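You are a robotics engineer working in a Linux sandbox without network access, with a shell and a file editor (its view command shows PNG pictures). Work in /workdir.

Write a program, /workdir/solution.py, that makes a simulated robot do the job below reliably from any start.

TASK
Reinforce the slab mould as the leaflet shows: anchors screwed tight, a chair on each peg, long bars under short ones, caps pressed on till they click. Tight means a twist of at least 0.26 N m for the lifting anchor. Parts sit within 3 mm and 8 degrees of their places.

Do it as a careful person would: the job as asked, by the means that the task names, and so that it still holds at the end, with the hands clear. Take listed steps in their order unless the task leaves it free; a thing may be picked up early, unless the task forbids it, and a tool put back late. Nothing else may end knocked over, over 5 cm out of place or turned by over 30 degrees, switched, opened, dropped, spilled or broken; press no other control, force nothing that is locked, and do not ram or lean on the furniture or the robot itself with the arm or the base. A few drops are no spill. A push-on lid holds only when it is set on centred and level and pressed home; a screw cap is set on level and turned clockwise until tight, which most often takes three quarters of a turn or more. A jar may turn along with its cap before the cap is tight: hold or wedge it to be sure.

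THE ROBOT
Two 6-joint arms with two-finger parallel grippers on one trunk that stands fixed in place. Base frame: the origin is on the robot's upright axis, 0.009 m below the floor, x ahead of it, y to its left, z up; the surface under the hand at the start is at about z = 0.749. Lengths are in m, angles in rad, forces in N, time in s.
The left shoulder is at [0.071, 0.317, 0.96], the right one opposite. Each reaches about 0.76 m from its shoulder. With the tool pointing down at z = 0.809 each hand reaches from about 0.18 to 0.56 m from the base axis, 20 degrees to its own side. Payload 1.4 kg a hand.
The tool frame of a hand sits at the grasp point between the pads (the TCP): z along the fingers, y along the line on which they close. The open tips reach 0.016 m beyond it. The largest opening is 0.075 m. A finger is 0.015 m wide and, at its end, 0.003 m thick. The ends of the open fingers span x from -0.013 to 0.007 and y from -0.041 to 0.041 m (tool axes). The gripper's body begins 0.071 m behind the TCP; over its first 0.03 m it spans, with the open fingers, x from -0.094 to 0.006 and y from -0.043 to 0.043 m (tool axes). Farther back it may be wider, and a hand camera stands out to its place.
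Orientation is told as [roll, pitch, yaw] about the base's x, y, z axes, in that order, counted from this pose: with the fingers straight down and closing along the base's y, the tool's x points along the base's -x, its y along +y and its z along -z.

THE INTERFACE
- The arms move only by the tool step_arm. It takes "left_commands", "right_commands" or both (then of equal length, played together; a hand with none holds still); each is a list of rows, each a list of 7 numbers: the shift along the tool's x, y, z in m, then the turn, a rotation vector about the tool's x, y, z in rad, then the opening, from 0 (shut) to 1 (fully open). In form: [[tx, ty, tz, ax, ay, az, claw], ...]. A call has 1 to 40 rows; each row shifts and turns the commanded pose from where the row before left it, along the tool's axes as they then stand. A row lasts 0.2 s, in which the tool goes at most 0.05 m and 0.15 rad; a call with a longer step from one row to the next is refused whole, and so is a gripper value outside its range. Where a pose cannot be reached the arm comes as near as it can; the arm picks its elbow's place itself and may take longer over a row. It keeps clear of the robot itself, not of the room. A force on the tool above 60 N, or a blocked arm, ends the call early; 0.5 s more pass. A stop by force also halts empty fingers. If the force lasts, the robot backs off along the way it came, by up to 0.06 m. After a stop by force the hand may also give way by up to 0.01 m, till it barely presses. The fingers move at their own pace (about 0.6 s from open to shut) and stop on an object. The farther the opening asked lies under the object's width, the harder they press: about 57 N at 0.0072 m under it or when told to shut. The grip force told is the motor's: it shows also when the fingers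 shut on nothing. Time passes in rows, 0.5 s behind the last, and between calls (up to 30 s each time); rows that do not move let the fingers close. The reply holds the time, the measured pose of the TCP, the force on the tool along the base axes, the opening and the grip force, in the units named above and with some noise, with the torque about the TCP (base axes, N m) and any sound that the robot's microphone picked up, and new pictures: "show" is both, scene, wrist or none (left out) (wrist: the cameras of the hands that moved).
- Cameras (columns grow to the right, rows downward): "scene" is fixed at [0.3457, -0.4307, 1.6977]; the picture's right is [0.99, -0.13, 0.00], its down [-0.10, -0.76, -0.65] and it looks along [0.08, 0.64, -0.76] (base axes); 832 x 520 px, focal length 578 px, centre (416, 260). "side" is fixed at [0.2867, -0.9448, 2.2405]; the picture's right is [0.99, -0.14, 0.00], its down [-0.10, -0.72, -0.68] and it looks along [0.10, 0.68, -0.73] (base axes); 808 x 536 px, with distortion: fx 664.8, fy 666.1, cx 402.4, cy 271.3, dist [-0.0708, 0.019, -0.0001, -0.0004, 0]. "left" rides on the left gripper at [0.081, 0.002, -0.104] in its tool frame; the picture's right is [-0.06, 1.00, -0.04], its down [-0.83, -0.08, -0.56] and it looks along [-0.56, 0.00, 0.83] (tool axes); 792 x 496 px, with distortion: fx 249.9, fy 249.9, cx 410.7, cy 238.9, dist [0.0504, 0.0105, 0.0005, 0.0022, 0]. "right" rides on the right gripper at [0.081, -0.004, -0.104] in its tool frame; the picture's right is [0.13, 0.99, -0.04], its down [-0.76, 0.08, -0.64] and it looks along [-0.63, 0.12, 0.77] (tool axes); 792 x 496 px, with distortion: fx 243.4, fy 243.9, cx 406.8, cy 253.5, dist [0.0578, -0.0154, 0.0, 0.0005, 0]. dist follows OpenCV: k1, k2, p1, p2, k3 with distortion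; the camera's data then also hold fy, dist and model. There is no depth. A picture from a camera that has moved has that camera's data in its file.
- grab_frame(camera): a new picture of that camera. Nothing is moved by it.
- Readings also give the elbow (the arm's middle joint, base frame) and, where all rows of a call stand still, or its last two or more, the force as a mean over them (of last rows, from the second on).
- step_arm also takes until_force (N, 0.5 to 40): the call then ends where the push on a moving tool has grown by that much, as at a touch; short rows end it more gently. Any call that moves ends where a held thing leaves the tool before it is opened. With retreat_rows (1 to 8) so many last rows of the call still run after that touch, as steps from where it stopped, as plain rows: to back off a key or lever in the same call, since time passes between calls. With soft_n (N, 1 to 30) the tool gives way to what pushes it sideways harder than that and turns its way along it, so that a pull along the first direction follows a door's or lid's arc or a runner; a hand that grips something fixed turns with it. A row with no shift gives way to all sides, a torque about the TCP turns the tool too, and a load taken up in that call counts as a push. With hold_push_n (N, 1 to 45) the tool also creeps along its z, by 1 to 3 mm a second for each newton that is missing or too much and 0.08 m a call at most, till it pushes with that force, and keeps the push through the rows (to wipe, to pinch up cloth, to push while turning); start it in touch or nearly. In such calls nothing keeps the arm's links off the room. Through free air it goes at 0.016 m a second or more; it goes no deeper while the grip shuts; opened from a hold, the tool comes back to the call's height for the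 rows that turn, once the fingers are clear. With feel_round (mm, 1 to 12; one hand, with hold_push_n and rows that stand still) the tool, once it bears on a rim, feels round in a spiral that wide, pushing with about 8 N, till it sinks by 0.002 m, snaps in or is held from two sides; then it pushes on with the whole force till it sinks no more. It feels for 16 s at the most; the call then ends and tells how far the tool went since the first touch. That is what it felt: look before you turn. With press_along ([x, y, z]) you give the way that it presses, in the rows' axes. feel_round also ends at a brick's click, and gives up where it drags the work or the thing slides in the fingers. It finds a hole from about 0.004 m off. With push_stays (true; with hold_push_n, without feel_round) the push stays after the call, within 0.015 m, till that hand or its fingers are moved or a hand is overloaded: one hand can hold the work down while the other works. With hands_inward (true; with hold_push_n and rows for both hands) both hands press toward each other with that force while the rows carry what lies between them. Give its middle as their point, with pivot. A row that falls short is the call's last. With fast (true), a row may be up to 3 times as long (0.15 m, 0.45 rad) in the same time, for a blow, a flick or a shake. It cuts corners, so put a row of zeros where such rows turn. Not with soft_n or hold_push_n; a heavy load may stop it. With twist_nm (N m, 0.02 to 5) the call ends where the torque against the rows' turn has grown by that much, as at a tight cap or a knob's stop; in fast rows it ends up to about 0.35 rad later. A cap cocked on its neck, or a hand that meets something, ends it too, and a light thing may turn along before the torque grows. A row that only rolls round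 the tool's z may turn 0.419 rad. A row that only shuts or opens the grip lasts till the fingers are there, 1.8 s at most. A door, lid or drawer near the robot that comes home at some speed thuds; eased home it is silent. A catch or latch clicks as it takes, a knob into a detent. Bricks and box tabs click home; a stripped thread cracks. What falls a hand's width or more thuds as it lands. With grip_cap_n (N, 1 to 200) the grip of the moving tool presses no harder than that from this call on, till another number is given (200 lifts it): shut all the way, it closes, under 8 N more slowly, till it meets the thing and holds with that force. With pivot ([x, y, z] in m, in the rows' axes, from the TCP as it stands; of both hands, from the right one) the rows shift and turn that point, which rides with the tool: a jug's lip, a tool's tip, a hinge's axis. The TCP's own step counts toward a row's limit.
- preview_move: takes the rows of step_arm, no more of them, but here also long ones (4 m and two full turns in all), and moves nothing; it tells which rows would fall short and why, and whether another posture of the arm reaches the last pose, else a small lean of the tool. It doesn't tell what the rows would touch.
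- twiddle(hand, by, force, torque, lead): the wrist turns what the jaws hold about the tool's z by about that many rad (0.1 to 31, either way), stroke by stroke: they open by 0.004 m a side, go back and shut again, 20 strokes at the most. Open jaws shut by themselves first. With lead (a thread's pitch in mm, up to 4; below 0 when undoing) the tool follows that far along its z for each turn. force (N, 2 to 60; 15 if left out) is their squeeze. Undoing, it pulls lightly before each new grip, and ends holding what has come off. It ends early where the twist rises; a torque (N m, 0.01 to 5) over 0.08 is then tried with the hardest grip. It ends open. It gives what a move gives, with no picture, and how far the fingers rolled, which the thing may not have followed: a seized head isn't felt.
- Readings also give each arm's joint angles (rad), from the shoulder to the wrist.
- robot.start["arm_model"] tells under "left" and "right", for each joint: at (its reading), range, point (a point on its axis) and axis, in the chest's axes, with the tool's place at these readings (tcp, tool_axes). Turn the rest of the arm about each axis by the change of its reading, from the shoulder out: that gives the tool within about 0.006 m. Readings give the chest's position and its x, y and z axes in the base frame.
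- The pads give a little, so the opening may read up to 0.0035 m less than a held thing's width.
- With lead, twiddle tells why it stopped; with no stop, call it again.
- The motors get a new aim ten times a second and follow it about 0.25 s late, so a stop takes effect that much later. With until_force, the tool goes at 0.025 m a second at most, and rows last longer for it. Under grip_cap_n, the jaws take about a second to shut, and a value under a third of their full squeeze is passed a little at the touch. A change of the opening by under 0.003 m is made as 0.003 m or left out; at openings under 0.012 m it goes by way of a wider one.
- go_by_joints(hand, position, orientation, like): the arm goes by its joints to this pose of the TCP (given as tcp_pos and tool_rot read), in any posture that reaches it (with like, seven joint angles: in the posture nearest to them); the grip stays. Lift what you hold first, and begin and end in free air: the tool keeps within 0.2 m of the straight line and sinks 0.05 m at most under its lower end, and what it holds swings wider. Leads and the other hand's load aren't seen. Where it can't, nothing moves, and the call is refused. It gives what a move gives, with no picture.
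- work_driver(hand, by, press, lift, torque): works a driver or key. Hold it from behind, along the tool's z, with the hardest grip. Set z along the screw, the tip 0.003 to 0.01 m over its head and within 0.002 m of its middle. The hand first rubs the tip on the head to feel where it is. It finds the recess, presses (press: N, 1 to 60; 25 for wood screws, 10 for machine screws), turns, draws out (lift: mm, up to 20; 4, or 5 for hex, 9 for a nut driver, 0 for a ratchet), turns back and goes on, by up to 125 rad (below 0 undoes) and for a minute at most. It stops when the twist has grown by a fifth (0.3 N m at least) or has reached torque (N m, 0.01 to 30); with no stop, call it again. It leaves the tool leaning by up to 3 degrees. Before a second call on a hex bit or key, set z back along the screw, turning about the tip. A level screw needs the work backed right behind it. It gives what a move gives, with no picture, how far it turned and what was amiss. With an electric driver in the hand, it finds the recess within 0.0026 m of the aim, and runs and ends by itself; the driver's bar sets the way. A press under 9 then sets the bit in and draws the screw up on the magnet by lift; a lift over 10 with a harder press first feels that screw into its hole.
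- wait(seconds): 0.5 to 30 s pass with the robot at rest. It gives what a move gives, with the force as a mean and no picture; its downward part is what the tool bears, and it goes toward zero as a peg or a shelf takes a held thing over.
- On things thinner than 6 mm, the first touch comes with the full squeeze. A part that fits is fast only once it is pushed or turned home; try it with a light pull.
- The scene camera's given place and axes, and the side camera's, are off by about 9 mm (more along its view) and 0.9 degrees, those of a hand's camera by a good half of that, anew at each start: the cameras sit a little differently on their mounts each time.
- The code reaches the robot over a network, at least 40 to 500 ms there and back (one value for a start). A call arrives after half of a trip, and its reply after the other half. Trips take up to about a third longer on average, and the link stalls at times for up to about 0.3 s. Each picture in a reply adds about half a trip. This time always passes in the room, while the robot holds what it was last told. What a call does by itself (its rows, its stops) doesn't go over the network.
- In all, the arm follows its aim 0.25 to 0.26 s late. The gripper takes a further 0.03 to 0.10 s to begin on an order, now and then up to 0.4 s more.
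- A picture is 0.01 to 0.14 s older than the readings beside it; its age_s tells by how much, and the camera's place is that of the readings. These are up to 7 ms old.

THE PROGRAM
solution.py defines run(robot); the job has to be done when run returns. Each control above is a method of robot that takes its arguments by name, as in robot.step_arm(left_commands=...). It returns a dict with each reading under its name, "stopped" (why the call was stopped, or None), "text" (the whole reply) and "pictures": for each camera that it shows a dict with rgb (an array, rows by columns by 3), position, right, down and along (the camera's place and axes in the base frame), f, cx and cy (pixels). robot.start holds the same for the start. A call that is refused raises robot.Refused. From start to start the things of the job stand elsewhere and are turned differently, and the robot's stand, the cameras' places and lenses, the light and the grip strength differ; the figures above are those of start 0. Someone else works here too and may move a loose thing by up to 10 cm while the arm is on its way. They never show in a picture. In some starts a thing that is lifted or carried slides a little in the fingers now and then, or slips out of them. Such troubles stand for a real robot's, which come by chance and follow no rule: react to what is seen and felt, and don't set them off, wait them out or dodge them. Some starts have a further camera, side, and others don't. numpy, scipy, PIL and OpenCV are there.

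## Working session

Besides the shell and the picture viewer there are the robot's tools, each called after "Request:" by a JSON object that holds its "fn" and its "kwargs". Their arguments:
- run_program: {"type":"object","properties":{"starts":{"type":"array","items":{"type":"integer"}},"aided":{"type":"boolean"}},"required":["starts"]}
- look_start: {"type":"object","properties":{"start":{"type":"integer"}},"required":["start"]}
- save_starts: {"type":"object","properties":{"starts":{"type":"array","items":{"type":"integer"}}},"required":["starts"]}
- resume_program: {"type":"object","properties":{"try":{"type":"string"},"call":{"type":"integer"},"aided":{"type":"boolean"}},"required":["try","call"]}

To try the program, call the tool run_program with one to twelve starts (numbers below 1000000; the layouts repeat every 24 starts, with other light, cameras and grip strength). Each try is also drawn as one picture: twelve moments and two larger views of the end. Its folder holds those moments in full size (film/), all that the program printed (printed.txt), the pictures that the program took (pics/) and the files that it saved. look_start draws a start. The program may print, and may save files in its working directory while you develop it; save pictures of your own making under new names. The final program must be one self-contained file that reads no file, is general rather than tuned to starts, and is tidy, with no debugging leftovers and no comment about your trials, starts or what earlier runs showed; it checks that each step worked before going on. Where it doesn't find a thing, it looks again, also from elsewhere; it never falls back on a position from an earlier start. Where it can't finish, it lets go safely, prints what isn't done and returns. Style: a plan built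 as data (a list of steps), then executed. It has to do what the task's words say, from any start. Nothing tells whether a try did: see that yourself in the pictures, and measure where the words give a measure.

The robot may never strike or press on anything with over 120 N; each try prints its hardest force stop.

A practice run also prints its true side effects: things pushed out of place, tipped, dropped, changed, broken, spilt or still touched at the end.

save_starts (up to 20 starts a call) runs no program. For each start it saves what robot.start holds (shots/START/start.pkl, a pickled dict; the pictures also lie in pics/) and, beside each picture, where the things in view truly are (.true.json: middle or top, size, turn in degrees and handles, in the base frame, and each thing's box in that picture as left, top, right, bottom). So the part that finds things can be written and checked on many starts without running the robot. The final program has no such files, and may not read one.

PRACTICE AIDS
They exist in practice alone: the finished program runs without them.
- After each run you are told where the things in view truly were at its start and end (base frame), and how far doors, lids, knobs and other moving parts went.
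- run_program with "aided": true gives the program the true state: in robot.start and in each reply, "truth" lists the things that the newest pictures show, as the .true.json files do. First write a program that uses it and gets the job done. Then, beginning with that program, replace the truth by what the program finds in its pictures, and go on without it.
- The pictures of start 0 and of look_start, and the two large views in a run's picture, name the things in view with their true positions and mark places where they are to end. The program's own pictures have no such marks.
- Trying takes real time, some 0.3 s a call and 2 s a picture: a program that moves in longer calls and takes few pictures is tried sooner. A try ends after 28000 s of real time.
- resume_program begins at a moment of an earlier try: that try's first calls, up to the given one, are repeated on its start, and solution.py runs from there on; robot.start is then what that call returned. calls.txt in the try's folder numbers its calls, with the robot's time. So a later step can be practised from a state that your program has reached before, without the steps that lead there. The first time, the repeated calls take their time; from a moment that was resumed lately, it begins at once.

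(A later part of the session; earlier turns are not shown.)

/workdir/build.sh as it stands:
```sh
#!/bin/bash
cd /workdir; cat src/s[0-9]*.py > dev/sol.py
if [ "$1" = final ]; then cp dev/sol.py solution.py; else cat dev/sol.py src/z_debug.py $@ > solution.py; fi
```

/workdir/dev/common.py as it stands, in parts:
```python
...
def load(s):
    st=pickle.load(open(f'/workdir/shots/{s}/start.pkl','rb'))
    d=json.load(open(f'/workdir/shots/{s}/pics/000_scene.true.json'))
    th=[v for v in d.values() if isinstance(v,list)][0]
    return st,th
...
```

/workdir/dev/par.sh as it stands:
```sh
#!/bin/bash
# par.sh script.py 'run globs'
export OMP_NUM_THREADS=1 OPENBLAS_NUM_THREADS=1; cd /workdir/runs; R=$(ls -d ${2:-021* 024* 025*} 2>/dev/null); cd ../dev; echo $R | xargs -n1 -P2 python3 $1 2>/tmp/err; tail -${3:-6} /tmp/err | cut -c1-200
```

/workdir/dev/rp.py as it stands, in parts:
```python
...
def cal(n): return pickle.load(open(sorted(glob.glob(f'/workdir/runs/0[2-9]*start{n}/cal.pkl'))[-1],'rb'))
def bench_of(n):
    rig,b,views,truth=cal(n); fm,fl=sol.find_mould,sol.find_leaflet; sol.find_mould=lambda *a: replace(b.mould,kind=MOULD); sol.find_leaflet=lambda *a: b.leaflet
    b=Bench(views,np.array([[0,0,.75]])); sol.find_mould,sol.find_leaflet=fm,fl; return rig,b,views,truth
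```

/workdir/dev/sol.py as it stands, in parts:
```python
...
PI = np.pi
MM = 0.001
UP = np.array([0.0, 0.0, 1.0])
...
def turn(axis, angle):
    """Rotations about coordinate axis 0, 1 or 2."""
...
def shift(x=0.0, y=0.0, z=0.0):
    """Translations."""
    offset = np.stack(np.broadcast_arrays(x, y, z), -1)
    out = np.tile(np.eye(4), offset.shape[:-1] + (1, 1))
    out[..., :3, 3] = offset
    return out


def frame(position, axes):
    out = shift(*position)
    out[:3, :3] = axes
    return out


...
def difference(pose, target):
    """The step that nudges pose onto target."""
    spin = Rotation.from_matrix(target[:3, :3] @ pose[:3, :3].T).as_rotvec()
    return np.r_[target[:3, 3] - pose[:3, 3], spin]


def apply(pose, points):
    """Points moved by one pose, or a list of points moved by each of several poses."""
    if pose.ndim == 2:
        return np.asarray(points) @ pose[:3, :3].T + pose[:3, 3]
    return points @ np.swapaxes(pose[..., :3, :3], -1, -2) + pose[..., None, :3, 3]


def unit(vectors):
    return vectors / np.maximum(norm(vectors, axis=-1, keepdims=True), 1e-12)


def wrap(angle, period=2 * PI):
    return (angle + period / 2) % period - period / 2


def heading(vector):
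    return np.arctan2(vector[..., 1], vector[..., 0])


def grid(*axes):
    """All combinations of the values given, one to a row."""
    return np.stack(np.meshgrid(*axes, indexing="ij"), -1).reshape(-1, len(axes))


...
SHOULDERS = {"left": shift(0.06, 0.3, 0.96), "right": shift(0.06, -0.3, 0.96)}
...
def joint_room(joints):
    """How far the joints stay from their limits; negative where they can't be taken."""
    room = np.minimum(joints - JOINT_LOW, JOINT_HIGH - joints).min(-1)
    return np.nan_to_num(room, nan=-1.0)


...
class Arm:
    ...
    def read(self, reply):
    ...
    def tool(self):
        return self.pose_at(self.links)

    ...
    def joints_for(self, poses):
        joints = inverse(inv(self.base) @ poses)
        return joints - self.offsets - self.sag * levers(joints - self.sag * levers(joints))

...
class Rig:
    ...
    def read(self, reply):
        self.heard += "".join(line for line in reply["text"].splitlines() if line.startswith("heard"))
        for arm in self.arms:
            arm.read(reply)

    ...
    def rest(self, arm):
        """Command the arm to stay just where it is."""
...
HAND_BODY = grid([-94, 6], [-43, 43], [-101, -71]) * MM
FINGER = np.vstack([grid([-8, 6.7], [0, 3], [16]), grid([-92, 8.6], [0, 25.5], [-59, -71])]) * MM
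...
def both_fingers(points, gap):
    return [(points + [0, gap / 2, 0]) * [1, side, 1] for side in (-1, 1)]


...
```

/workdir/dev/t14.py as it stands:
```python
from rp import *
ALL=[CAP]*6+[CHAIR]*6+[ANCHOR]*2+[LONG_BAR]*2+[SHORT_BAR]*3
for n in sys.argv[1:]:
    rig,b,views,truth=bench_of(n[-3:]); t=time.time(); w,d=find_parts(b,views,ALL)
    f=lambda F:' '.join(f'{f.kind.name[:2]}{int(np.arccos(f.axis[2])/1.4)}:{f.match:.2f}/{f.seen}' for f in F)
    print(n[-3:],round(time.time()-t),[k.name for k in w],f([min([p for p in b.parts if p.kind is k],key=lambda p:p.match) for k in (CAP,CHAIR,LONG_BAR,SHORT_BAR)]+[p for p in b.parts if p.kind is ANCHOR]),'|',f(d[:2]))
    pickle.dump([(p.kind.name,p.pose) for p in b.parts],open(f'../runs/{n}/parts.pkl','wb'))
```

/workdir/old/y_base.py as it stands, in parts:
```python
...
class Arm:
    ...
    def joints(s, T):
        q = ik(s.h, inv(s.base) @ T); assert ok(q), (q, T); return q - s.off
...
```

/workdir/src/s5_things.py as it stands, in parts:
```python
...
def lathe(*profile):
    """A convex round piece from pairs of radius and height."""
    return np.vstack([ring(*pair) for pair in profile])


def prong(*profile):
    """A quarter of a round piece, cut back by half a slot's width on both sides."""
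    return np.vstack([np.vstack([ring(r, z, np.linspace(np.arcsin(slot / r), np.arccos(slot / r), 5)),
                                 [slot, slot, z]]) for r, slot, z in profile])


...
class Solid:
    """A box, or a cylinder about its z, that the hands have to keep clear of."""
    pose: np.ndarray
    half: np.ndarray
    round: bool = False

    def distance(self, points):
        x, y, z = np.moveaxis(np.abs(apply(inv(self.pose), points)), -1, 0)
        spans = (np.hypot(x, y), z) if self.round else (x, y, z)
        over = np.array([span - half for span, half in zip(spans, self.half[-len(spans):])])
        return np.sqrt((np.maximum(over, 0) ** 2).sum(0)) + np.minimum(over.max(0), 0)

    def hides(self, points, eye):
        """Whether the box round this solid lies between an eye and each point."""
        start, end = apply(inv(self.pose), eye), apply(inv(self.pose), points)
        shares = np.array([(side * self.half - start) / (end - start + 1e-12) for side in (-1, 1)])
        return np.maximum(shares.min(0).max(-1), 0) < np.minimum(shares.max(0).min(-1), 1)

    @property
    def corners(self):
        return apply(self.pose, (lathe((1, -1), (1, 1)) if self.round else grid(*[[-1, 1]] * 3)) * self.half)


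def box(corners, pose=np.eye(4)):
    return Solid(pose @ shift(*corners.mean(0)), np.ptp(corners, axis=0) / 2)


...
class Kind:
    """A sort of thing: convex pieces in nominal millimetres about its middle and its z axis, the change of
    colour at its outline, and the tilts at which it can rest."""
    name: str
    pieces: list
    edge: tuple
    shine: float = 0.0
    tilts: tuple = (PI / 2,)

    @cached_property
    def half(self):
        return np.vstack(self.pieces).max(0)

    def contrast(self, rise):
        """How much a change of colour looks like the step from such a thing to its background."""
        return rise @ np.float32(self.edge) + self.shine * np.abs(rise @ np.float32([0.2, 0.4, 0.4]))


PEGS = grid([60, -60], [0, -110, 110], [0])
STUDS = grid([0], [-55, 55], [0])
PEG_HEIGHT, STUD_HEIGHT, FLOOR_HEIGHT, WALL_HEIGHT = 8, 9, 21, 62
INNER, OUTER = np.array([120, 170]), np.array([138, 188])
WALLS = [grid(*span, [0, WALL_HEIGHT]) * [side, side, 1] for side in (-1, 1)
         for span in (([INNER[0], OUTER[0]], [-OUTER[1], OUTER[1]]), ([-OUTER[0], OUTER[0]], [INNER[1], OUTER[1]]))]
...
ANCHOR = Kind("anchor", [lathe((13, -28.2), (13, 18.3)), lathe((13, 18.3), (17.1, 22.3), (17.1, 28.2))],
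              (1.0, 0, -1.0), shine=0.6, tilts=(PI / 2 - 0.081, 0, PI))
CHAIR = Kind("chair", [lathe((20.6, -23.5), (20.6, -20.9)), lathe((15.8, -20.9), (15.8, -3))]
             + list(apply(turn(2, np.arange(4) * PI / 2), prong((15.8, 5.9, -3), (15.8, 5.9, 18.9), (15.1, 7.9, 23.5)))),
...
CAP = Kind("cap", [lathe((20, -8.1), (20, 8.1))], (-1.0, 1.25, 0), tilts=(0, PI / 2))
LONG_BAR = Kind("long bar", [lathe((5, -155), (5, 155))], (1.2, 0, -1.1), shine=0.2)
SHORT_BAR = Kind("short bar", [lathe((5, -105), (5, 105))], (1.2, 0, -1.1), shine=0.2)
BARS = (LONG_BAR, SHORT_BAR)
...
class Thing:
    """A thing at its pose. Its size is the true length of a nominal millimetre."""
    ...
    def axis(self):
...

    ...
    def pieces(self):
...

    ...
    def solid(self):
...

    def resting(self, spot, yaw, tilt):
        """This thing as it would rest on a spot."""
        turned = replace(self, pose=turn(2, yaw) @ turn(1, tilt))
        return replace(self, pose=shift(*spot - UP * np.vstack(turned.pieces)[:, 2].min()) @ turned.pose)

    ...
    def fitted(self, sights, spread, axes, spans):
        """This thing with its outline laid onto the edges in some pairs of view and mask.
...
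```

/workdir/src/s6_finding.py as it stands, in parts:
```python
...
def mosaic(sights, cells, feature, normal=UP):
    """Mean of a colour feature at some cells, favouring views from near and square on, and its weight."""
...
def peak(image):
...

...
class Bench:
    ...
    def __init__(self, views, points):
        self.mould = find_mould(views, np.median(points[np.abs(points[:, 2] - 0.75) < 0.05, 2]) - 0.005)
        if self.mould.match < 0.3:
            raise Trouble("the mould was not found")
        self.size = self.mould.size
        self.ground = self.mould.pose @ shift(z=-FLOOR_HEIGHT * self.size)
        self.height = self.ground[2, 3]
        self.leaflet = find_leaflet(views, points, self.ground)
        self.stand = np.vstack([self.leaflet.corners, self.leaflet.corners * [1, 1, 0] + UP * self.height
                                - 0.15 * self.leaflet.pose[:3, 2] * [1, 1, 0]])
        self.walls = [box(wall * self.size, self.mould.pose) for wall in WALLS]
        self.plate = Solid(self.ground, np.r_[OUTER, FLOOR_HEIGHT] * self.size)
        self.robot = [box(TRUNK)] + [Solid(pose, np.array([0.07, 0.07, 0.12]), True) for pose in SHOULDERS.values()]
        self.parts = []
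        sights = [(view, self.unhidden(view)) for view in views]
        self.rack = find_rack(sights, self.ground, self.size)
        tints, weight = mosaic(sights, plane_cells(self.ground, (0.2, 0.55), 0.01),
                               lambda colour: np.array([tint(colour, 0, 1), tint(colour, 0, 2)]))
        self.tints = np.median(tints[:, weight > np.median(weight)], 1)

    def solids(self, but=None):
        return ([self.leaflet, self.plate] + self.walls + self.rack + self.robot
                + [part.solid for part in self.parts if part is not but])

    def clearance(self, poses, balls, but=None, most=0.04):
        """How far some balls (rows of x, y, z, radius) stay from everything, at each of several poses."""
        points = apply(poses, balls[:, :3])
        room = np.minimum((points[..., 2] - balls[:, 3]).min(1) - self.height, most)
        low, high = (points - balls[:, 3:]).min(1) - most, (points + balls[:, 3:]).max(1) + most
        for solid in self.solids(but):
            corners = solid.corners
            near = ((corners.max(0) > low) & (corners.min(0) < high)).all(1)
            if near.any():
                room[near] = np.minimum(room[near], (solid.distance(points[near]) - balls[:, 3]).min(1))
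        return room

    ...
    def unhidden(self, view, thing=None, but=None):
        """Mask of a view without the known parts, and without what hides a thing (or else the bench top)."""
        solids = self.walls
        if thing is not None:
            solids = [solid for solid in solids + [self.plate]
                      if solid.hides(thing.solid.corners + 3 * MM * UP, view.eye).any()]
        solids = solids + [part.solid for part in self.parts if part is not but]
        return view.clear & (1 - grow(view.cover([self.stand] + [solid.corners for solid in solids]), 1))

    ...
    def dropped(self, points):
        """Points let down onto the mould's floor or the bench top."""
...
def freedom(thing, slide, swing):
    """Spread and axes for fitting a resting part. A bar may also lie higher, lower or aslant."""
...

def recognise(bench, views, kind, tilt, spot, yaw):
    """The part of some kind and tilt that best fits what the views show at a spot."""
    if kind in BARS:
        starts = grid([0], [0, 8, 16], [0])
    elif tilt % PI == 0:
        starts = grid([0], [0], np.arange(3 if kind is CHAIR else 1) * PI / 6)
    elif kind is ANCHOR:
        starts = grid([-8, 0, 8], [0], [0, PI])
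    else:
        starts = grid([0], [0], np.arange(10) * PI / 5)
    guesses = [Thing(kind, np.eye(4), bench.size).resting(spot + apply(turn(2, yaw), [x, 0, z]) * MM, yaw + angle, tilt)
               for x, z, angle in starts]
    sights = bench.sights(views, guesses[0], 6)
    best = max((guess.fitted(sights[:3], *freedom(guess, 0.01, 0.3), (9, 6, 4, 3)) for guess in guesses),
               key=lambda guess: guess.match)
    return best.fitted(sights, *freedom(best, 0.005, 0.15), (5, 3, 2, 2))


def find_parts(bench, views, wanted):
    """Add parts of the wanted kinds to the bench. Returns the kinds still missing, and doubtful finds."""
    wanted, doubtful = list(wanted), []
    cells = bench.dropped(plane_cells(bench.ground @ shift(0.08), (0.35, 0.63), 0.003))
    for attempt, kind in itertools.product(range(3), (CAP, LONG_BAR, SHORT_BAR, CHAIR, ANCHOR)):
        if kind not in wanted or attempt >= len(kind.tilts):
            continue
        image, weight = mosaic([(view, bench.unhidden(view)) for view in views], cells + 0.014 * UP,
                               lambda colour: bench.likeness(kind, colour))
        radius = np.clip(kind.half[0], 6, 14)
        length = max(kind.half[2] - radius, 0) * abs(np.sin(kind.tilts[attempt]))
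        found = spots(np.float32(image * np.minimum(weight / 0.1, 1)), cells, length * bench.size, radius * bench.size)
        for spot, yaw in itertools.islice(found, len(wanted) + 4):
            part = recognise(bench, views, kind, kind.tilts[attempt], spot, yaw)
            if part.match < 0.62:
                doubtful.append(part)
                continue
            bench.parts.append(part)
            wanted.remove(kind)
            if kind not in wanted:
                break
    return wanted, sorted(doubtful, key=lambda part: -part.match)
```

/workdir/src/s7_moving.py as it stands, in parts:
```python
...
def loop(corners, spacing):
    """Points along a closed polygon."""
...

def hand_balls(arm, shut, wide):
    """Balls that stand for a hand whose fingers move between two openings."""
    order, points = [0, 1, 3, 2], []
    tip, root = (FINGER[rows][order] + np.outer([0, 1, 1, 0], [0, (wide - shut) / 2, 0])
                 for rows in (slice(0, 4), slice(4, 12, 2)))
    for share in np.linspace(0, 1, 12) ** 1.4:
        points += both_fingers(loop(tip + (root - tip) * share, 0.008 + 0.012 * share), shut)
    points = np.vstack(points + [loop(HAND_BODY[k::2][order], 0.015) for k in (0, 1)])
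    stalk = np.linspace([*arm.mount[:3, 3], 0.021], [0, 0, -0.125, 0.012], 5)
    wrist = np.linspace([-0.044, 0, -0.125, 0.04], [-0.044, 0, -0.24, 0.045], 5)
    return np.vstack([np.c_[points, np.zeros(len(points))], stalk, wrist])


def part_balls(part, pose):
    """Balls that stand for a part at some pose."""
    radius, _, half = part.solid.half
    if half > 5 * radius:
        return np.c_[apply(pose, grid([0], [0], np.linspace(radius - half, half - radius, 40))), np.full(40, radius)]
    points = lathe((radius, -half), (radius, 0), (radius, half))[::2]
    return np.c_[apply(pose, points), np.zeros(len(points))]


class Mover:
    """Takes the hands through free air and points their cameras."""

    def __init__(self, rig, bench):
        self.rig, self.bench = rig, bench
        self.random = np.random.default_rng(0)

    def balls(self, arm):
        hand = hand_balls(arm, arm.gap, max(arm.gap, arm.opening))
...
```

View /workdir/v/a.png

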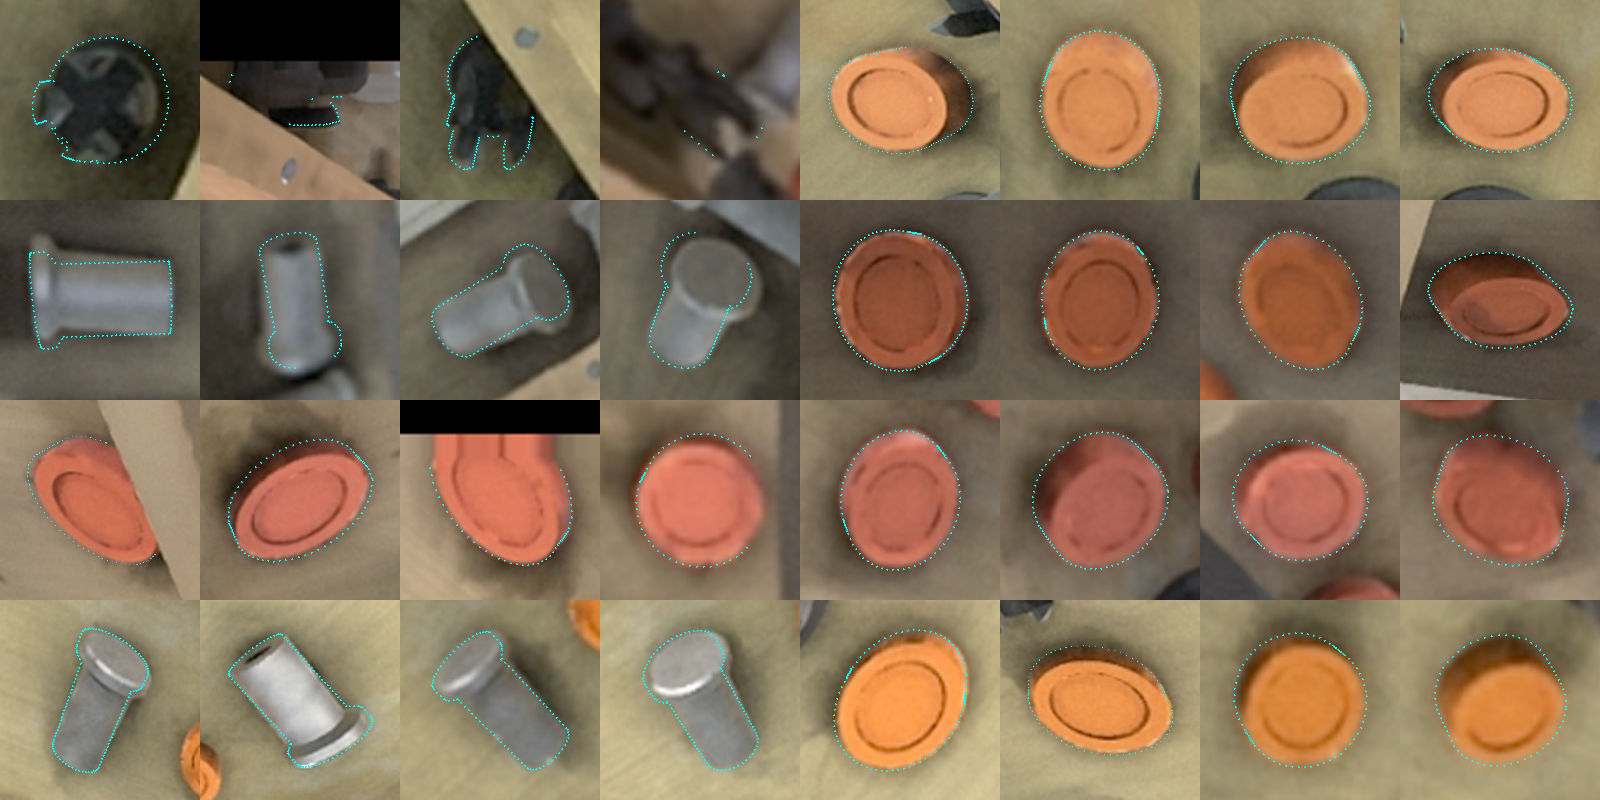

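```bash
cd /workdir/dev; cat > t16.py <<'E'
from rp import *
NM={'bar chair':'chair','chair cap':'cap','long ribbed bar':'long bar','short ribbed bar':'short bar'}
SZ={}
for n in range(240,264):
    rig,b,views,truth=cal(n); parts=pickle.load(open(glob.glob(f'../runs/*start{n}/parts.pkl')[0],'rb')); A=[];B=[];Y=[]
    for t in truth:
        SZ.setdefault(t['name'],[]).append(np.sort(t['size'])/b.size)
        k,p=min([p for p in parts if p[0]==NM[t['name']]],key=lambda p:norm(p[1][:3,3]-t['centre']))
        if norm(p[:3,3]-t['centre'])<.025:
            A.append(p[:3,3]);B.append(t['centre'])
            if k=='chair': Y.append(wrap(heading(p[:3,0])-np.radians(t['yaw']),PI/2))
    A=np.array(A);B=np.array(B); R=Rotation.align_vectors(B-B.mean(0),A-A.mean(0))[0].as_matrix(); T=frame(B.mean(0)-R@A.mean(0),R); e=(apply(T,A)-B)*1e3
    print(n,'rms',e.std(0).round(1),'max',np.abs(e).max().round(1),'yaw',np.degrees(np.abs(Y).max()).round(),*[(difference(SHOULDERS[a.name],T@a.base)*1e3).round().astype(int) for a in rig.arms])
for k,v in SZ.items(): print(k,np.mean(v,0),np.std(v,0))
E
python3 t16.py
```

```text
240 rms [0.5 0.5 0.3] max 1.1 yaw 2.0 [-11  -6   3   0  -4  -1] [-11  -3   0   3 -25  -1]
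241 rms [0.5 0.7 0.1] max 1.2 yaw 1.0 [ -4   2   1   1  -9 -11] [-14   1   1   3 -20 -11]
242 rms [0.6 0.5 0.3] max 1.7 yaw 1.0 [ -5   2   2   2 -21  -5] [-11  -3   1   1 -19  -6]
243 rms [0.5 0.8 0.2] max 1.8 yaw 4.0 [ 15   3  -2   3 -13 -21] [ -1  -5  -1  -1 -15 -21]
244 rms [0.3 0.5 0.4] max 1.2 yaw 1.0 [  1  -1   1   2 -19  11] [  8   4   1   6 -17  12]
245 rms [0.5 0.8 0.2] max 1.3 yaw 1.0 [ 7  2  0  4 -8  9] [ 12  -2  -2   5 -17  10]
246 rms [0.6 0.8 0.1] max 1.3 yaw 2.0 [  0   1  -1  -1 -27 -17] [-15  -1   2   0 -20 -17]
247 rms [0.3 0.4 0.2] max 0.9 yaw 1.0 [  4  -2  -1  -1 -17   4] [  6   0  -1   5 -19   4]
248 rms [0.4 1.  0.2] max 1.7 yaw 2.0 [ 20   3  -3  -5 -13 -17] [  5  -3  -1   3 -19 -17]
249 rms [0.7 0.3 0.1] max 1.2 yaw 1.0 [ -3   3   0   1 -17   9] [  6  -3   1   1 -15   9]
250 rms [0.6 0.3 0.1] max 1.2 yaw 1.0 [ -2   0  -1   0 -24   1] [ -1   2   0  -1 -23   1]
251 rms [0.3 0.4 0.4] max 1.0 yaw 1.0 [  5   2  -1   2 -21 -15] [ -8  -1   0   1 -10 -15]
252 rms [0.4 0.5 0.3] max 0.9 yaw 2.0 [ -4   2   1   0 -27   0] [ -6   1  -1   1 -22   0]
253 rms [0.6 0.7 0.2] max 1.3 yaw 2.0 [  3   0   1   2 -16   7] [  9   0  -1  -2 -13   7]
254 rms [0.6 0.5 0.3] max 1.3 yaw 1.0 [  2   0   1   5 -29 -11] [ -8  -3   1   1 -12 -11]
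255 rms [0.5 0.4 0.3] max 1.0 yaw 1.0 [  2   1  -1   2 -18  21] [ 20  -1  -5   2 -11  21]
256 rms [0.4 0.5 0.2] max 1.0 yaw 1.0 [  5  -2  -2   2 -13   7] [ 10  -1  -2  -2 -10   7]
257 rms [0.4 0.6 0.3] max 1.1 yaw 2.0 [ 10   4  -2   5 -19  -6] [  4   1  -3   0 -25  -6]
258 rms [0.5 0.8 0.3] max 1.6 yaw 2.0 [ 15   2  -3  -1 -13  -8] [  6   1   0   4 -20  -8]
259 rms [0.4 0.7 0.2] max 1.2 yaw 2.0 [ 14   3  -2   6 -15 -15] [ -5  -2  -1   6  -8 -15]
260 rms [0.6 0.8 0.2] max 1.3 yaw 1.0 [  8   2   0   3 -19 -20] [-12   2   1   1 -19 -20]
261 rms [0.5 0.5 0.2] max 1.1 yaw 1.0 [ -5   0   1  -1 -17   9] [  2   2   0  -1 -15   9]
262 rms [0.4 0.4 0.2] max 1.2 yaw 1.0 [  0   4  -1   2 -30  -2] [ -1   1   1   0 -17  -2]
263 rms [0.4 0.4 0.2] max 1.0 yaw 1.0 [  8   4  -2   3 -22 -15] [ -5   0   1   2 -23 -15]
bar chair [40.9741 40.9741 46.72  ] [0.2893 0.2893 0.275 ]
short ribbed bar [  9.9288   9.9288 209.7519] [0.2994 0.2994 0.3407]
long ribbed bar [  9.9288   9.9288 309.7241] [0.2994 0.2994 0.3735]
chair cap [16.012  39.4902 39.4902] [0.2381 0.303  0.303 ]
```

```bash
cd /workdir; python3 - <<'E'
p='src/s5_things.py'; s=open(p).read()
s=s.replace("PEG_HEIGHT, STUD_HEIGHT, FLOOR_HEIGHT, WALL_HEIGHT = 8, 9, 21, 62","PEG_HEIGHT, STUD_HEIGHT, FLOOR_HEIGHT, WALL_HEIGHT = 8.2, 9.2, 21, 62.4")
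i=s.index('CHAIR = Kind('); j=s.index('LONG_BAR = Kind')
s=s[:i]+'''PRONGS = apply(turn(2, np.arange(4) * PI / 2), prong((15.7, 5.9, -3), (15.7, 5.9, 18.8), (15, 7.9, 23.4)))
CHAIR = Kind("chair", [lathe((20.5, -23.4), (20.5, -20.8)), lathe((15.7, -20.8), (15.7, -3)), *PRONGS],
             (1.2, 0, -0.8), tilts=(0, PI / 2 + 0.13, PI), spins=4)
CAP = Kind("cap", [lathe((19.6, -8), (19.6, 6), (18.4, 7.8))], (-1.0, 1.25, 0), tilts=(0, PI / 2))
'''+s[j:]
s=s.replace('''    tilts: tuple = (PI / 2,)
''','''    tilts: tuple = (PI / 2,)
    spins: int = 32
''')
s=s.replace('''    def contrast(self, rise):''','''    @cached_property
    def drums(self):
        """Radius, bottom and top of the cylinders round its pieces."""
        return np.unique(np.round([(norm(piece[:, :2], axis=1).max(), piece[:, 2].min(), piece[:, 2].max())
                                   for piece in self.pieces], 1), axis=0)

    @cached_property
    def twins(self):
        """The turns that leave it alike."""
        spun = turn(2, np.arange(self.spins) * 2 * PI / self.spins)
        return np.vstack([spun, spun @ turn(0, PI)]) if self in BARS else spun

    def contrast(self, rise):''')
s=s.replace('''    @property
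    def corners(self):''','''    @cached_property
    def corners(self):''')
s=s.replace('''    def resting(self''','''    @cached_property
    def solids(self):
        return [Solid(self.pose @ shift(z=(low + high) / 2), np.array([radius, radius, (high - low) / 2]), True)
                for radius, low, high in self.kind.drums * self.size]

    def move(self, pose):
        self.pose = pose
        self.__dict__.pop("solids", None)

    def resting(self''')
open(p,'w').write(s)

p='src/s6_finding.py'; s=open(p).read()
s=s.replace('''        self.walls = [box(wall * self.size, self.mould.pose) for wall in WALLS]
        self.plate = Solid(self.ground, np.r_[OUTER, FLOOR_HEIGHT] * self.size)
''','''        self.walls = [box(wall * [1, 1, 1 + FLOOR_HEIGHT / WALL_HEIGHT] * self.size, self.ground) for wall in WALLS]
''')
s=s.replace('''            solids = [solid for solid in solids + [self.plate]
                      if solid.hides(thing.solid.corners + 3 * MM * UP, view.eye).any()]
''','''            solids = [solid for solid in solids if solid.hides(thing.solid.corners, view.eye).any()]
''')
s=s.replace('''        return ([self.leaflet, self.plate] + self.walls + self.rack + self.robot
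                + [part.solid for part in self.parts if part is not but])''','''        return ([self.leaflet] + self.walls + self.rack + self.robot
                + [solid for part in self.parts if part is not but for solid in part.solids])''')
s=s.replace('''        """How far some balls (rows of x, y, z, radius) stay from everything, at each of several poses."""''','''        """How far some balls (rows of x, y, z, radius) stay from everything, at each of several poses.

        Height over the bench top or the mould's floor counts threefold, since fingertips have to go near them.
        """''')
s=s.replace("room = np.minimum((points[..., 2] - balls[:, 3]).min(1) - self.height, most)","room = np.minimum(3 * ((points - self.dropped(points))[..., 2] - balls[:, 3]).min(1), most)")
s=s.replace('''    return best.fitted(sights, *freedom(best, 0.005, 0.15), (5, 3, 2, 2))
''','''    best = best.fitted(sights, *freedom(best, 0.005, 0.15), (5, 3, 2, 2))
    return replace(best, match=0.0) if kind in BARS and sights and not ends_agree(bench, sights, best) else best
''')
s=s.replace('''def recognise(''','''def ends_agree(bench, sights, bar):
    """Whether a bar shows just short of both of its ends, and not just beyond them."""
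    along = np.multiply.outer([1, -1], bar.kind.half[2] + np.multiply.outer([-1, 1], np.arange(8, 36, 2)))
    cells = apply(bar.pose, np.multiply.outer(along * bar.size, UP))
    likeness, weight = mosaic(sights, cells, lambda colour: bench.likeness(bar.kind, colour))
    inside, beyond = np.median(np.where(weight > 0.05, likeness, [[1], [0]]), -1).T
    return (inside - beyond).min() > 0.2


def recognise(''')
s=s.replace("if part.match < 0.62:","if part.match < 0.52:")
open(p,'w').write(s)

p='src/s7_moving.py'; s=open(p).read()
i=s.index('def hand_balls'); j=s.index('class Mover')
s=s[:i]+'''def hand_balls(arm, shut, wide):
    """Balls that stand for a hand whose fingers move between two openings."""
    order, points = [0, 1, 3, 2], []
    tip, root = (FINGER[rows][order] + np.outer([0, 1, 1, 0], [0, (wide - shut) / 2, 0])
                 for rows in (slice(0, 4), slice(4, 12, 2)))
    for share in np.linspace(0, 1, 9) ** 1.5:
        points += both_fingers(loop(tip + (root - tip) * share, 0.009 + 0.02 * share), shut)
    points = np.vstack(points + [loop(HAND_BODY[k::2][order], 0.025) for k in (0, 1)])
    stalk = np.linspace([*arm.mount[:3, 3], 0.022], [0, 0, -0.125, 0.012], 5)
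    wrist = np.linspace([-0.044, 0, -0.125, 0.04], [-0.044, 0, -0.24, 0.045], 5)
    return np.vstack([np.c_[points, 0.03 * (FINGER[0, 2] - points[:, 2])], stalk, wrist])


def part_balls(part, pose):
    """Balls that stand for a part at some pose."""
    radius, _, half = part.solid.half
    if part.kind in BARS:
        return np.c_[apply(pose, grid([0], [0], np.linspace(radius - half, half - radius, 40))), np.full(40, radius)]
    points = np.vstack(part.kind.pieces)[::2] * part.size
    return np.c_[apply(pose, points), np.zeros(len(points))]


'''+s[j:]
open(p,'w').write(s)
E
cat > src/s8a_planning.py <<'E'
# ---------------------------------------------------------------------------- choosing grasps

HOVER = 0.055
LEAST_MARGIN = 0.004
WIDTHS = {ANCHOR: (26, 34.2), CHAIR: (29, 31.4), CAP: (39.3, 39.3), LONG_BAR: (10, 10), SHORT_BAR: (10, 10)}


def holds_of(part):
    """The ways to hold a part, as its poses in the tool's frame, with the cost of each.

    The pads close across the part's axis, which passes them at some depth beyond the TCP. The pitch
    is the angle by which the fingers lean away from that axis.
    """
    all_round = np.arange(-20, 21) * 0.12
    if part.kind in BARS:
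        along, spin, pitch, depth = grid([-32, 0, 32], [0], PI / 2 + np.arange(-3, 8) * 0.13, [8, 12.5]).T
        cost = np.abs(along) / 100 + (depth - 8) / 10
    elif part.kind is CHAIR:
        along, spin, pitch, depth = grid([-2, 13], np.arange(6) * PI / 12, all_round, [8]).T
        cost = (along + 2) / 25 + 0.3 * np.abs(spin - PI / 4)
    elif part.kind is CAP:
        along, spin, pitch, depth = grid([-4, 0, 2.5, 4.5], [0], all_round, [8]).T
        cost = np.abs(along) / 20
    else:
        along, spin, pitch, depth = grid([-6, 23], [0], all_round, [8]).T
        by_shank = np.where((pitch < -0.65) | (pitch > 1.25), 0, np.inf)
        cost = np.where(along < 0, by_shank, 1.0 * (np.abs(pitch) > 0.65))
    tools = shift(z=along * part.size) @ turn(2, spin) @ turn(1, PI - pitch) @ shift(z=-depth * MM)
    return inv(tools[cost < np.inf]), cost[cost < np.inf]


def raised(tools, height):
    """Tool poses lifted along the plane between the fingers."""
    closing = tools[..., :3, 1]
    return shift(*np.moveaxis(height * unit(UP - closing * closing[..., 2:]), -1, 0)) @ tools


def strain(joints):
    """The cost of postures near a joint's limit or with a straight elbow, where the arm is least exact."""
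    room = joint_room(joints)
    return np.where(room > 0.03, 4 * np.maximum(0.15 - room, 0) + 2 * np.maximum(0.9 - joints[..., 2], 0), np.inf)


@dataclass
class Leg:
    """One carry on a part's way: the arm, its grasp, where the part is put, and the cost of the whole way."""
    arm: Arm
    part: Thing
    tool: np.ndarray
    target: np.ndarray
    cost: float


class Planner:
    """Chooses grasps, and places to put a part down for another grasp."""

    def __init__(self, arms, bench):
        self.arms, self.bench = arms, bench
        self.random = np.random.default_rng(1)
        corners = [solid.corners for solid in bench.walls + bench.rack] + [part.middle for part in bench.parts]
        self.firm = ConvexHull(np.vstack(corners)[:, :2]).equations

    def balls(self, arm, part, margin=LEAST_MARGIN):
        narrow, wide = np.array(WIDTHS[part.kind]) * part.size
        return hand_balls(arm, narrow, wide + 2 * margin)

    def opening(self, arm, part, tool):
        """An opening that leaves the fingers about as much room outside as inside."""
        for margin in (0.014, 0.011, 0.008, 0.006, LEAST_MARGIN):
            if self.bench.clearance(raised(tool[None], 0.003), self.balls(arm, part, margin), part)[0] > 0.6 * margin:
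                break
        return WIDTHS[part.kind][1] * part.size + 2 * margin

    def costs(self, arm, tools, balls, but):
        """The cost of taking each of some tool poses from above."""
        above = raised(tools, HOVER)
        cost = strain(arm.joints_for(tools)) + 0.3 * strain(arm.joints_for(above))
        cost += np.where(tools[..., 2, 2] < -0.4, 1.2 * (1 + tools[..., 2, 2]) + 0.5 * np.abs(tools[..., 2, 1]), np.inf)
        for poses, least in ((tools, 0.0015), (above, 0.004)):
            fair = cost < np.inf
            if fair.any():
                room = self.bench.clearance(poses[fair], balls, but, most=0.02)
                cost[fair] += np.where(room > least, (0.0035 / np.maximum(room, least)) ** 2, np.inf)
        return cost

    def reach(self, arm, part, pose, holds, sweep=0):
        """For each hold, the cost and the tool pose of the best grasp of a part at a pose.

        With a sweep, the hand must be able to turn the part clockwise through so many of its twins.
        """
        tools = pose @ part.kind.twins @ inv(holds)[:, None]
        cost = self.costs(arm, tools, self.balls(arm, part), part)
        cost = np.max([np.roll(cost, step, 1) for step in range(sweep + 1)], 0)
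        return cost.min(1), tools[np.arange(len(holds)), cost.argmin(1)]

    def stages(self, part, tilts, count):
        """Some roomy places on the bench top or the mould's floor where a part could rest."""
        bench, tries = self.bench, 150 * count
        spots = apply(bench.ground, self.random.uniform([-0.25, -0.55, 0], [0.3, 0.5, 0], (tries, 3)))
        rests = np.array([part.resting(np.zeros(3), 0, tilt).pose for tilt in tilts])
        poses = (shift(*bench.dropped(spots).T) @ turn(2, self.random.uniform(-PI, PI, tries))
                 @ self.random.choice(rests, tries))
        balls = part_balls(part, np.eye(4))
        points = apply(poses, balls[::3, :3])[..., :2]
        bumps = apply(bench.mould.pose, np.vstack([PEGS, STUDS]) * bench.size)[:, :2]
        nearest = np.min([norm((spots - arm.base[:3, 3])[:, :2], axis=1) for arm in self.arms], 0)
        poses = poses[((points @ self.firm[:, :2].T + self.firm[:, 2]).max((1, 2)) < 0.01) & (nearest < 0.52)
                      & (norm(points[:, :, None] - bumps, axis=-1).min((1, 2)) > 0.018)]
        room = bench.clearance(shift(z=0.012) @ poses, balls, part, most=0.03)
        return poses[np.argsort(-room, kind="stable")[:min(count, (room > 0.012).sum())]]

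    def first_leg(self, part, goal, stages=()):
        """The first carry of the cheapest way to a goal, which may lead over some stages."""
        holds, own = holds_of(part)
        poses, sweep = [part.pose, *stages, goal], 6 * (part.kind is ANCHOR)
        grasps = [[self.reach(arm, part, pose, holds, sweep * (pose is goal)) for arm in self.arms] for pose in poses]
        cost = np.array([[entry[0] for entry in row] for row in grasps])
        cost[-1] = 2 * cost[-1] + np.where(sweep & (holds[:, 2, 2] > -0.8), np.inf, 0)
        carry = np.array([(row + cost + own).min((1, 2)) + 1 for row in cost])
        onward = np.r_[np.full(len(poses) - 1, np.inf), 0]
        for _ in range(3):
            onward = np.minimum(onward, (carry + onward).min(1))
        stop = np.argmin(carry[0] + onward)
        arm, hold = peak(-(cost[0] + cost[stop] + own))
        return Leg(self.arms[arm], part, grasps[0][arm][1][hold], poses[stop], carry[0, stop] + onward[stop])

    def ease(self, part):
        """The cost of the best grasp of a part where it lies."""
        holds, own = holds_of(part)
        return min((self.reach(arm, part, part.pose, holds)[0] + own).min() for arm in self.arms)

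    def next_leg(self, parts, goal):
        """The next carry towards having one of some parts at a goal, or None."""
        best = min((self.first_leg(part, goal) for part in parts), key=lambda leg: leg.cost)
        upright = [PI / 2 * (best.part.kind in BARS)]
        for enough, tilts, count in ((3.5, upright, 16), (6.0, upright, 40), (7.0, best.part.kind.tilts[:2], 60)):
            for part in sorted(parts, key=self.ease)[:2] if best.cost > enough else ():
                if best.cost > enough + 1.5 * (best.target is not goal) and self.ease(part) < np.inf:
                    best = min(best, self.first_leg(part, goal, self.stages(part, tilts, count)), key=lambda leg: leg.cost)
        return best if best.cost < np.inf else None


E
sed -i 's/np.where(sweep & (holds/np.where((sweep > 0) \& (holds/' src/s8a_planning.py
./build.sh; cd dev; cat >> rp.py <<'E'
ALL=[CAP]*6+[CHAIR]*6+[ANCHOR]*2+[LONG_BAR]*2+[SHORT_BAR]*3
def scene(n):
    rig,b,views,truth=bench_of(n); K={k.name:k for k in ALL}
    b.parts=[Thing(K[k],p,b.size) for k,p in pickle.load(open(glob.glob(f'/workdir/runs/*start{n}/parts.pkl')[0],'rb'))]
    return rig,b,views,truth
def goals(b):
    P=lambda p,z:b.mould.pose@shift(*(np.array(p)+[0,0,z])*b.size)
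    return [(ANCHOR,P(s,28.2)) for s in STUDS]+[(CHAIR,P(s,23.4)) for s in PEGS]+[(LONG_BAR,P([x,0,0],25.4)@turn(2,PI/2)@turn(1,PI/2)) for x in (60,-60)]+[(SHORT_BAR,P([0,y,0],35.4)@turn(1,PI/2)) for y in (-110,0,110)]+[(CAP,P(s,51.4)) for s in PEGS]
E
./par.sh t14.py | cut -c1-150; cat > t17.py <<'E'
from rp import *
for n in sys.argv[1:]:
    rig,b,views,truth=scene(n[-3:]); pl=Planner(rig.arms,b); loose=list(b.parts); o=n[-3:]; t=time.time(); last=None
    for kind,g in goals(b):
        o+=' '+(kind.name[:2].upper()+' ')*(kind is not last); last=kind; P=[p for p in loose if p.kind is kind]
        for i in range(5):
            leg=pl.next_leg(P,g)
            if leg is None:
                p=P[0]; o+='FAIL(%.3f,%s)'%(min(norm((p.middle-a.base[:3,3])[:2]) for a in rig.arms),round(pl.ease(p),1)); p.move(g); loose.remove(p); break
            o+=leg.arm.name[0]+('%.1f'%leg.cost if i==0 else ''); leg.part.move(leg.target); P=[leg.part]
            if leg.target is g: loose.remove(leg.part); break
    print(o,round(time.time()-t),'s')
E
time python3 t17.py 241
```

```text
244 4 [] ca0:0.91/394 ch0:0.85/669 lo1:0.75/651 sh1:0.82/1083 an1:0.85/281 an1:0.83/486 | ch0:0.28/378
240 5 [] ca0:0.75/374 ch0:0.85/802 lo1:0.75/1182 sh1:0.79/1181 an1:0.80/701 an1:0.81/596 | ch0:0.20/769 ch0:0.19/770
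241 4 [] ca0:0.76/332 ch0:0.88/576 lo1:0.88/1160 sh1:0.87/1152 an1:0.85/515 an1:0.88/541 | ch0:0.26/582 ch0:0.26/541
242 4 [] ca0:0.83/403 ch0:0.90/617 lo1:0.74/1024 sh1:0.55/390 an1:0.89/425 an1:0.88/222 | ch0:0.29/525 ch0:0.28/588
243 4 [] ca0:0.76/317 ch0:0.80/346 lo1:0.72/1558 sh1:0.78/997 an1:0.89/527 an1:0.86/413 | ch0:0.22/573 ch0:0.21/314
245 4 [] ca0:0.86/339 ch0:0.85/382 lo1:0.77/1391 sh1:0.83/1099 an1:0.88/472 an1:0.86/473 | ch0:0.22/521 ch0:0.21/542
246 4 [] ca0:0.70/341 ch0:0.87/619 lo1:0.78/1442 sh1:0.84/1353 an1:0.82/587 an1:0.75/528 | 
247 5 [] ca0:0.86/458 ch0:0.82/521 lo1:0.84/1363 sh1:0.85/989 an1:0.82/478 an1:0.84/543 | ch0:0.25/620 ch0:0.23/616
248 4 [] ca0:0.91/337 ch0:0.88/432 lo1:0.82/1415 sh1:0.84/1101 an1:0.91/272 an1:0.79/537 | 
249 4 [] ca0:0.84/496 ch0:0.66/323 lo1:0.84/1747 sh1:0.86/1229 an1:0.86/581 an1:0.90/441 | ch0:0.26/606 ch0:0.26/642
250 4 [] ca0:0.70/200 ch0:0.90/594 lo1:0.85/1449 sh1:0.86/1104 an1:0.85/560 an1:0.85/529 | ch0:0.23/590 ch0:0.22/622
251 4 [] ca0:0.88/326 ch0:0.90/468 lo1:0.69/743 sh1:0.88/875 an1:0.87/484 an1:0.87/408 | ch0:0.29/488 ch0:0.28/517
252 5 [] ca0:0.83/359 ch0:0.79/507 lo1:0.76/1655 sh1:0.84/1319 an1:0.87/485 an1:0.90/461 | ch0:0.26/662 ch0:0.24/477
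253 4 [] ca0:0.88/338 ch0:0.86/574 lo1:0.76/1326 sh1:0.84/1117 an1:0.86/147 an1:0.78/503 | 
254 4 [] ca0:0.86/445 ch0:0.87/686 lo1:0.81/1656 sh1:0.81/1259 an1:0.85/600 an1:0.84/574 | ch0:0.23/675 ch0:0.21/676
255 4 [] ca0:0.84/367 ch0:0.81/572 lo1:0.84/1156 sh1:0.85/1033 an1:0.85/499 an1:0.54/357 | 
256 4 [] ca0:0.79/196 ch0:0.74/714 lo1:0.78/1592 sh1:0.73/977 an1:0.79/605 an1:0.84/504 | ch0:0.20/637 ch0:0.15/718
257 4 [] ca0:0.85/325 ch0:0.81/521 lo1:0.82/1465 sh1:0.77/1196 an1:0.80/508 an1:0.82/509 | ch0:0.25/584 ch0:0.24/553
258 3 [] ca0:0.87/298 ch0:0.84/555 lo1:0.79/878 sh1:0.85/869 an1:0.80/465 an1:0.75/484 | ch0:0.22/523
259 4 [] ca0:0.78/385 ch0:0.80/641 lo1:0.86/1518 sh1:0.84/1236 an1:0.87/610 an1:0.68/593 | ch0:0.25/695 ch0:0.17/671
260 4 [] ca0:0.85/376 ch0:0.80/222 lo1:0.78/1396 sh1:0.81/1155 an1:0.92/547 an1:0.86/514 | ch0:0.20/557 ch0:0.20/617
261 3 [] ca0:0.87/417 ch0:0.85/677 lo1:0.71/1115 sh1:0.78/990 an1:0.88/466 an1:0.80/532 | lo1:0.00/1403 lo1:0.00/1271
262 4 [] ca0:0.86/432 ch0:0.89/538 lo1:0.84/1527 sh1:0.83/1001 an1:0.87/631 an1:0.88/691 | ch0:0.24/732 ch0:0.13/785
263 4 [] ca0:0.87/480 ch0:0.89/746 lo1:0.79/1707 sh1:0.87/1293 an1:0.82/549 an1:0.83/461 | ch0:0.21/592 ch0:0.18/466
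241 AN r4.1lr r5.3rl CH r1.5 r1.3 r2.1 r1.3 r2.3 r3.6 LO l2.9 l2.5 SH l1.7 l1.4 l1.7 CA r2.8 r2.7 r3.7 r2.8 r3.8 FAIL(0.272,inf) 25 s
real	0m25.615s
user	0m25.639s
sys	0m0.112s
```

```bash
cd /workdir; sed -i 's/return hand_balls(arm, narrow, wide + 2 \* margin)/return hand_balls(arm, narrow + 2 * LEAST_MARGIN, wide + 2 * margin)/' src/s8a_planning.py; ./build.sh; cd dev; ./par.sh t17.py
```

```text
240 AN r3.0l l4.6ll CH l1.5 l1.5 l2.3 l3.8 FAIL(0.620,inf) FAIL(0.729,inf) LO l2.5 l2.8 SH l1.5 l1.6 l1.9 CA l1.7 l1.7 l1.7 l1.9 l2.7 FAIL(0.578,inf) 11 s
241 AN r4.1lr r5.3rl CH r1.5 r1.2 r2.1 r1.2 r2.3 r3.6 LO l2.8 l2.4 SH l1.7 l1.4 l1.6 CA r1.9 r1.7 r2.6 r1.8 r2.8 FAIL(0.272,inf) 22 s
244 AN r3.9r r4.5r CH r1.5 r1.2 r2.2 r1.2 r1.3 r2.5 LO FAIL(0.653,1.4) l5.8 SH FAIL(0.687,1.0) l18.5 l15.8 CA r2.1 r1.7 r2.7 r1.7 r1.7 r2.3 40 s
242 AN r3.3l FAIL(0.643,inf) CH l1.8 r1.7 r2.7 r1.3 r3.3r l4.2 LO l3.3 FAIL(0.355,inf) SH l2.3 l1.9 FAIL(0.829,inf) CA r3.0 r2.5 r3.6 r1.9 r4.7 FAIL(0.697,inf) 13 s
243 AN r4.2rl FAIL(0.179,inf) CH l1.6 r1.2 r3.2 r1.7 r1.8 FAIL(0.313,inf) LO l2.1 l2.2 SH l1.2 l1.3 l1.6 CA l2.0 r1.7 l2.2 r1.8 r1.7 l2.5 16 s
245 AN r4.1r r3.0l CH r1.2 r1.4 r1.7 r1.3 l3.2 r3.6 LO l2.6 l2.3 SH l1.7 l1.3 l1.7 CA r1.7 r1.7 r2.3 r1.7 r2.5 r3.0 11 s
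247 AN r4.3l l4.4rl CH l1.5 l1.7 l1.9 l2.6 l3.4 FAIL(0.214,inf) LO l2.9 l3.1 SH l1.6 l1.6 l2.0 CA l1.8 l1.8 l1.8 l1.8 r3.2 l3.6 15 s
246 AN r5.1l r7.2rll CH l1.9 r2.2 r2.7l r2.3 r2.2 r3.4l LO l2.7 l2.8 SH l1.4 l1.4 l1.8 CA l1.8 l1.9 l2.0 l2.5 r1.8 l2.8 19 s
248 AN FAIL(0.626,inf) FAIL(0.331,inf) CH r1.6 r1.3 r2.1 r1.3 r1.7 r4.8 LO l3.4 l2.5 SH l1.9 l1.3 l1.7 CA r2.2 r1.8 r2.9 r1.8 r2.6 r3.6 10 s
249 AN r4.4r FAIL(0.560,inf) CH r1.5 r1.5 r1.6 r1.5 r1.9 r1.9 LO r2.3 r2.4 SH r1.4 r1.5 r1.9 CA r1.7 r1.7 r1.7 r2.1 r2.3 r3.1 8 s
250 AN r4.2l r4.6l CH l1.5 r1.3 r2.1 r1.3 r2.9 r3.0 LO l2.9 l2.9 SH l1.3 l1.5 l1.8 CA r2.4 r1.8 r3.1 r2.4 FAIL(0.303,inf) FAIL(0.582,inf) 13 s
251 AN r4.8ll r6.1rl CH l1.7 l1.7 l1.8 r2.0 l2.4 r3.1l LO l3.8 FAIL(0.331,inf) SH l1.3 l1.8 FAIL(0.540,inf) CA l1.8 l1.9 l2.7 r2.7 r1.8 l3.5 22 s
252 AN r7.1lll FAIL(0.377,inf) CH r2.4 r1.8 l3.4 r1.8 FAIL(0.613,inf) FAIL(0.637,inf) LO l2.2 l2.2 SH l1.3 l1.3 l1.6 CA l1.9 r2.2 l2.2 r2.2 r1.8 r4.2l 17 s
253 AN FAIL(0.583,inf) FAIL(0.190,inf) CH l1.5 l1.5 l1.5 l2.7 r1.7 r2.7l LO l2.4 l2.5 SH l1.3 l1.4 l1.7 CA l1.7 l1.7 l1.7 l2.5 r2.4 r5.8l 11 s
254 AN r4.4ll r5.9lll CH l1.7 r1.3 l2.7 r1.3 r3.0 FAIL(0.664,inf) LO l2.4 l2.2 SH l1.3 l1.5 l1.8 CA l2.5 r1.8 l2.9 r1.8 r2.4 FAIL(0.547,inf) 23 s
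256 AN l4.3l l7.4ll CH l1.5 l1.5 l1.6 l1.6 l1.6 l1.7 LO l2.2 l2.2 SH l1.4 l1.5 l1.8 CA l1.7 l1.7 l1.8 l2.1 l2.5 l2.8 13 s
255 AN l4.6ll l6.7lll CH l1.6 l1.6 l1.8 l1.4 r1.5 r2.8l LO l2.3 l2.5 SH l1.3 l1.3 l1.8 CA l1.8 l1.8 l1.8 r3.6 FAIL(0.320,inf) FAIL(0.264,inf) 31 s
257 AN l3.3l r6.6rl CH l1.6 r1.7 l1.6 r1.9 r2.3 r4.5l LO l3.6 l3.1 SH l1.5 l1.6 l2.0 CA l2.4 r2.4 l2.8 r2.4 r1.8 r3.2l 14 s
258 AN r4.7rl r4.4rl CH l1.7 l1.9 l2.8 r2.0 FAIL(0.734,inf) FAIL(0.673,inf) LO l3.3 FAIL(0.473,inf) SH l1.4 l1.8 FAIL(0.598,inf) CA l2.2 r3.0 l3.3 r2.7 r3.6 r5.6l 23 s
259 AN l3.0l r4.1l CH l1.4 l1.9 l1.6 l2.5 r2.0 r4.9l LO l2.3 l2.4 SH l1.3 l1.3 l1.7 CA l1.7 l2.1 l2.3 r4.0 FAIL(0.247,inf) FAIL(0.163,inf) 18 s
260 AN l6.5l l6.5rl CH l1.6 r1.8 r2.9l r1.9 FAIL(0.643,inf) FAIL(0.657,inf) LO l3.6 l3.1 SH l1.6 l1.6 l1.8 CA l2.2 r2.2 l2.1 r2.4 r1.7 FAIL(0.697,inf) 15 s
261 AN r3.4r FAIL(0.627,inf) CH r1.8 r1.6 l2.5 r1.6 r1.3 r3.1 LO l4.7 FAIL(0.476,1.7) SH l2.0 l2.0 FAIL(0.568,inf) CA r3.2 r2.1 l3.4 r2.1 r1.9 r3.4 15 s
262 AN l4.0l l4.3rl CH l1.5 l1.5 l1.5 l2.6 l3.0 l3.8l LO l2.7 l2.7 SH l1.4 l1.6 l1.7 CA l1.8 l1.8 l1.8 l1.8 r2.9 FAIL(0.712,inf) 14 s
263 AN r3.0r r7.6rr CH r1.4 r1.5 r1.5 r1.4 r1.8 r1.8 LO r2.1 r2.7 SH r1.4 r1.5 r1.6 CA r1.7 r1.7 r1.7 r1.7 r2.4 r3.2 13 s
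```

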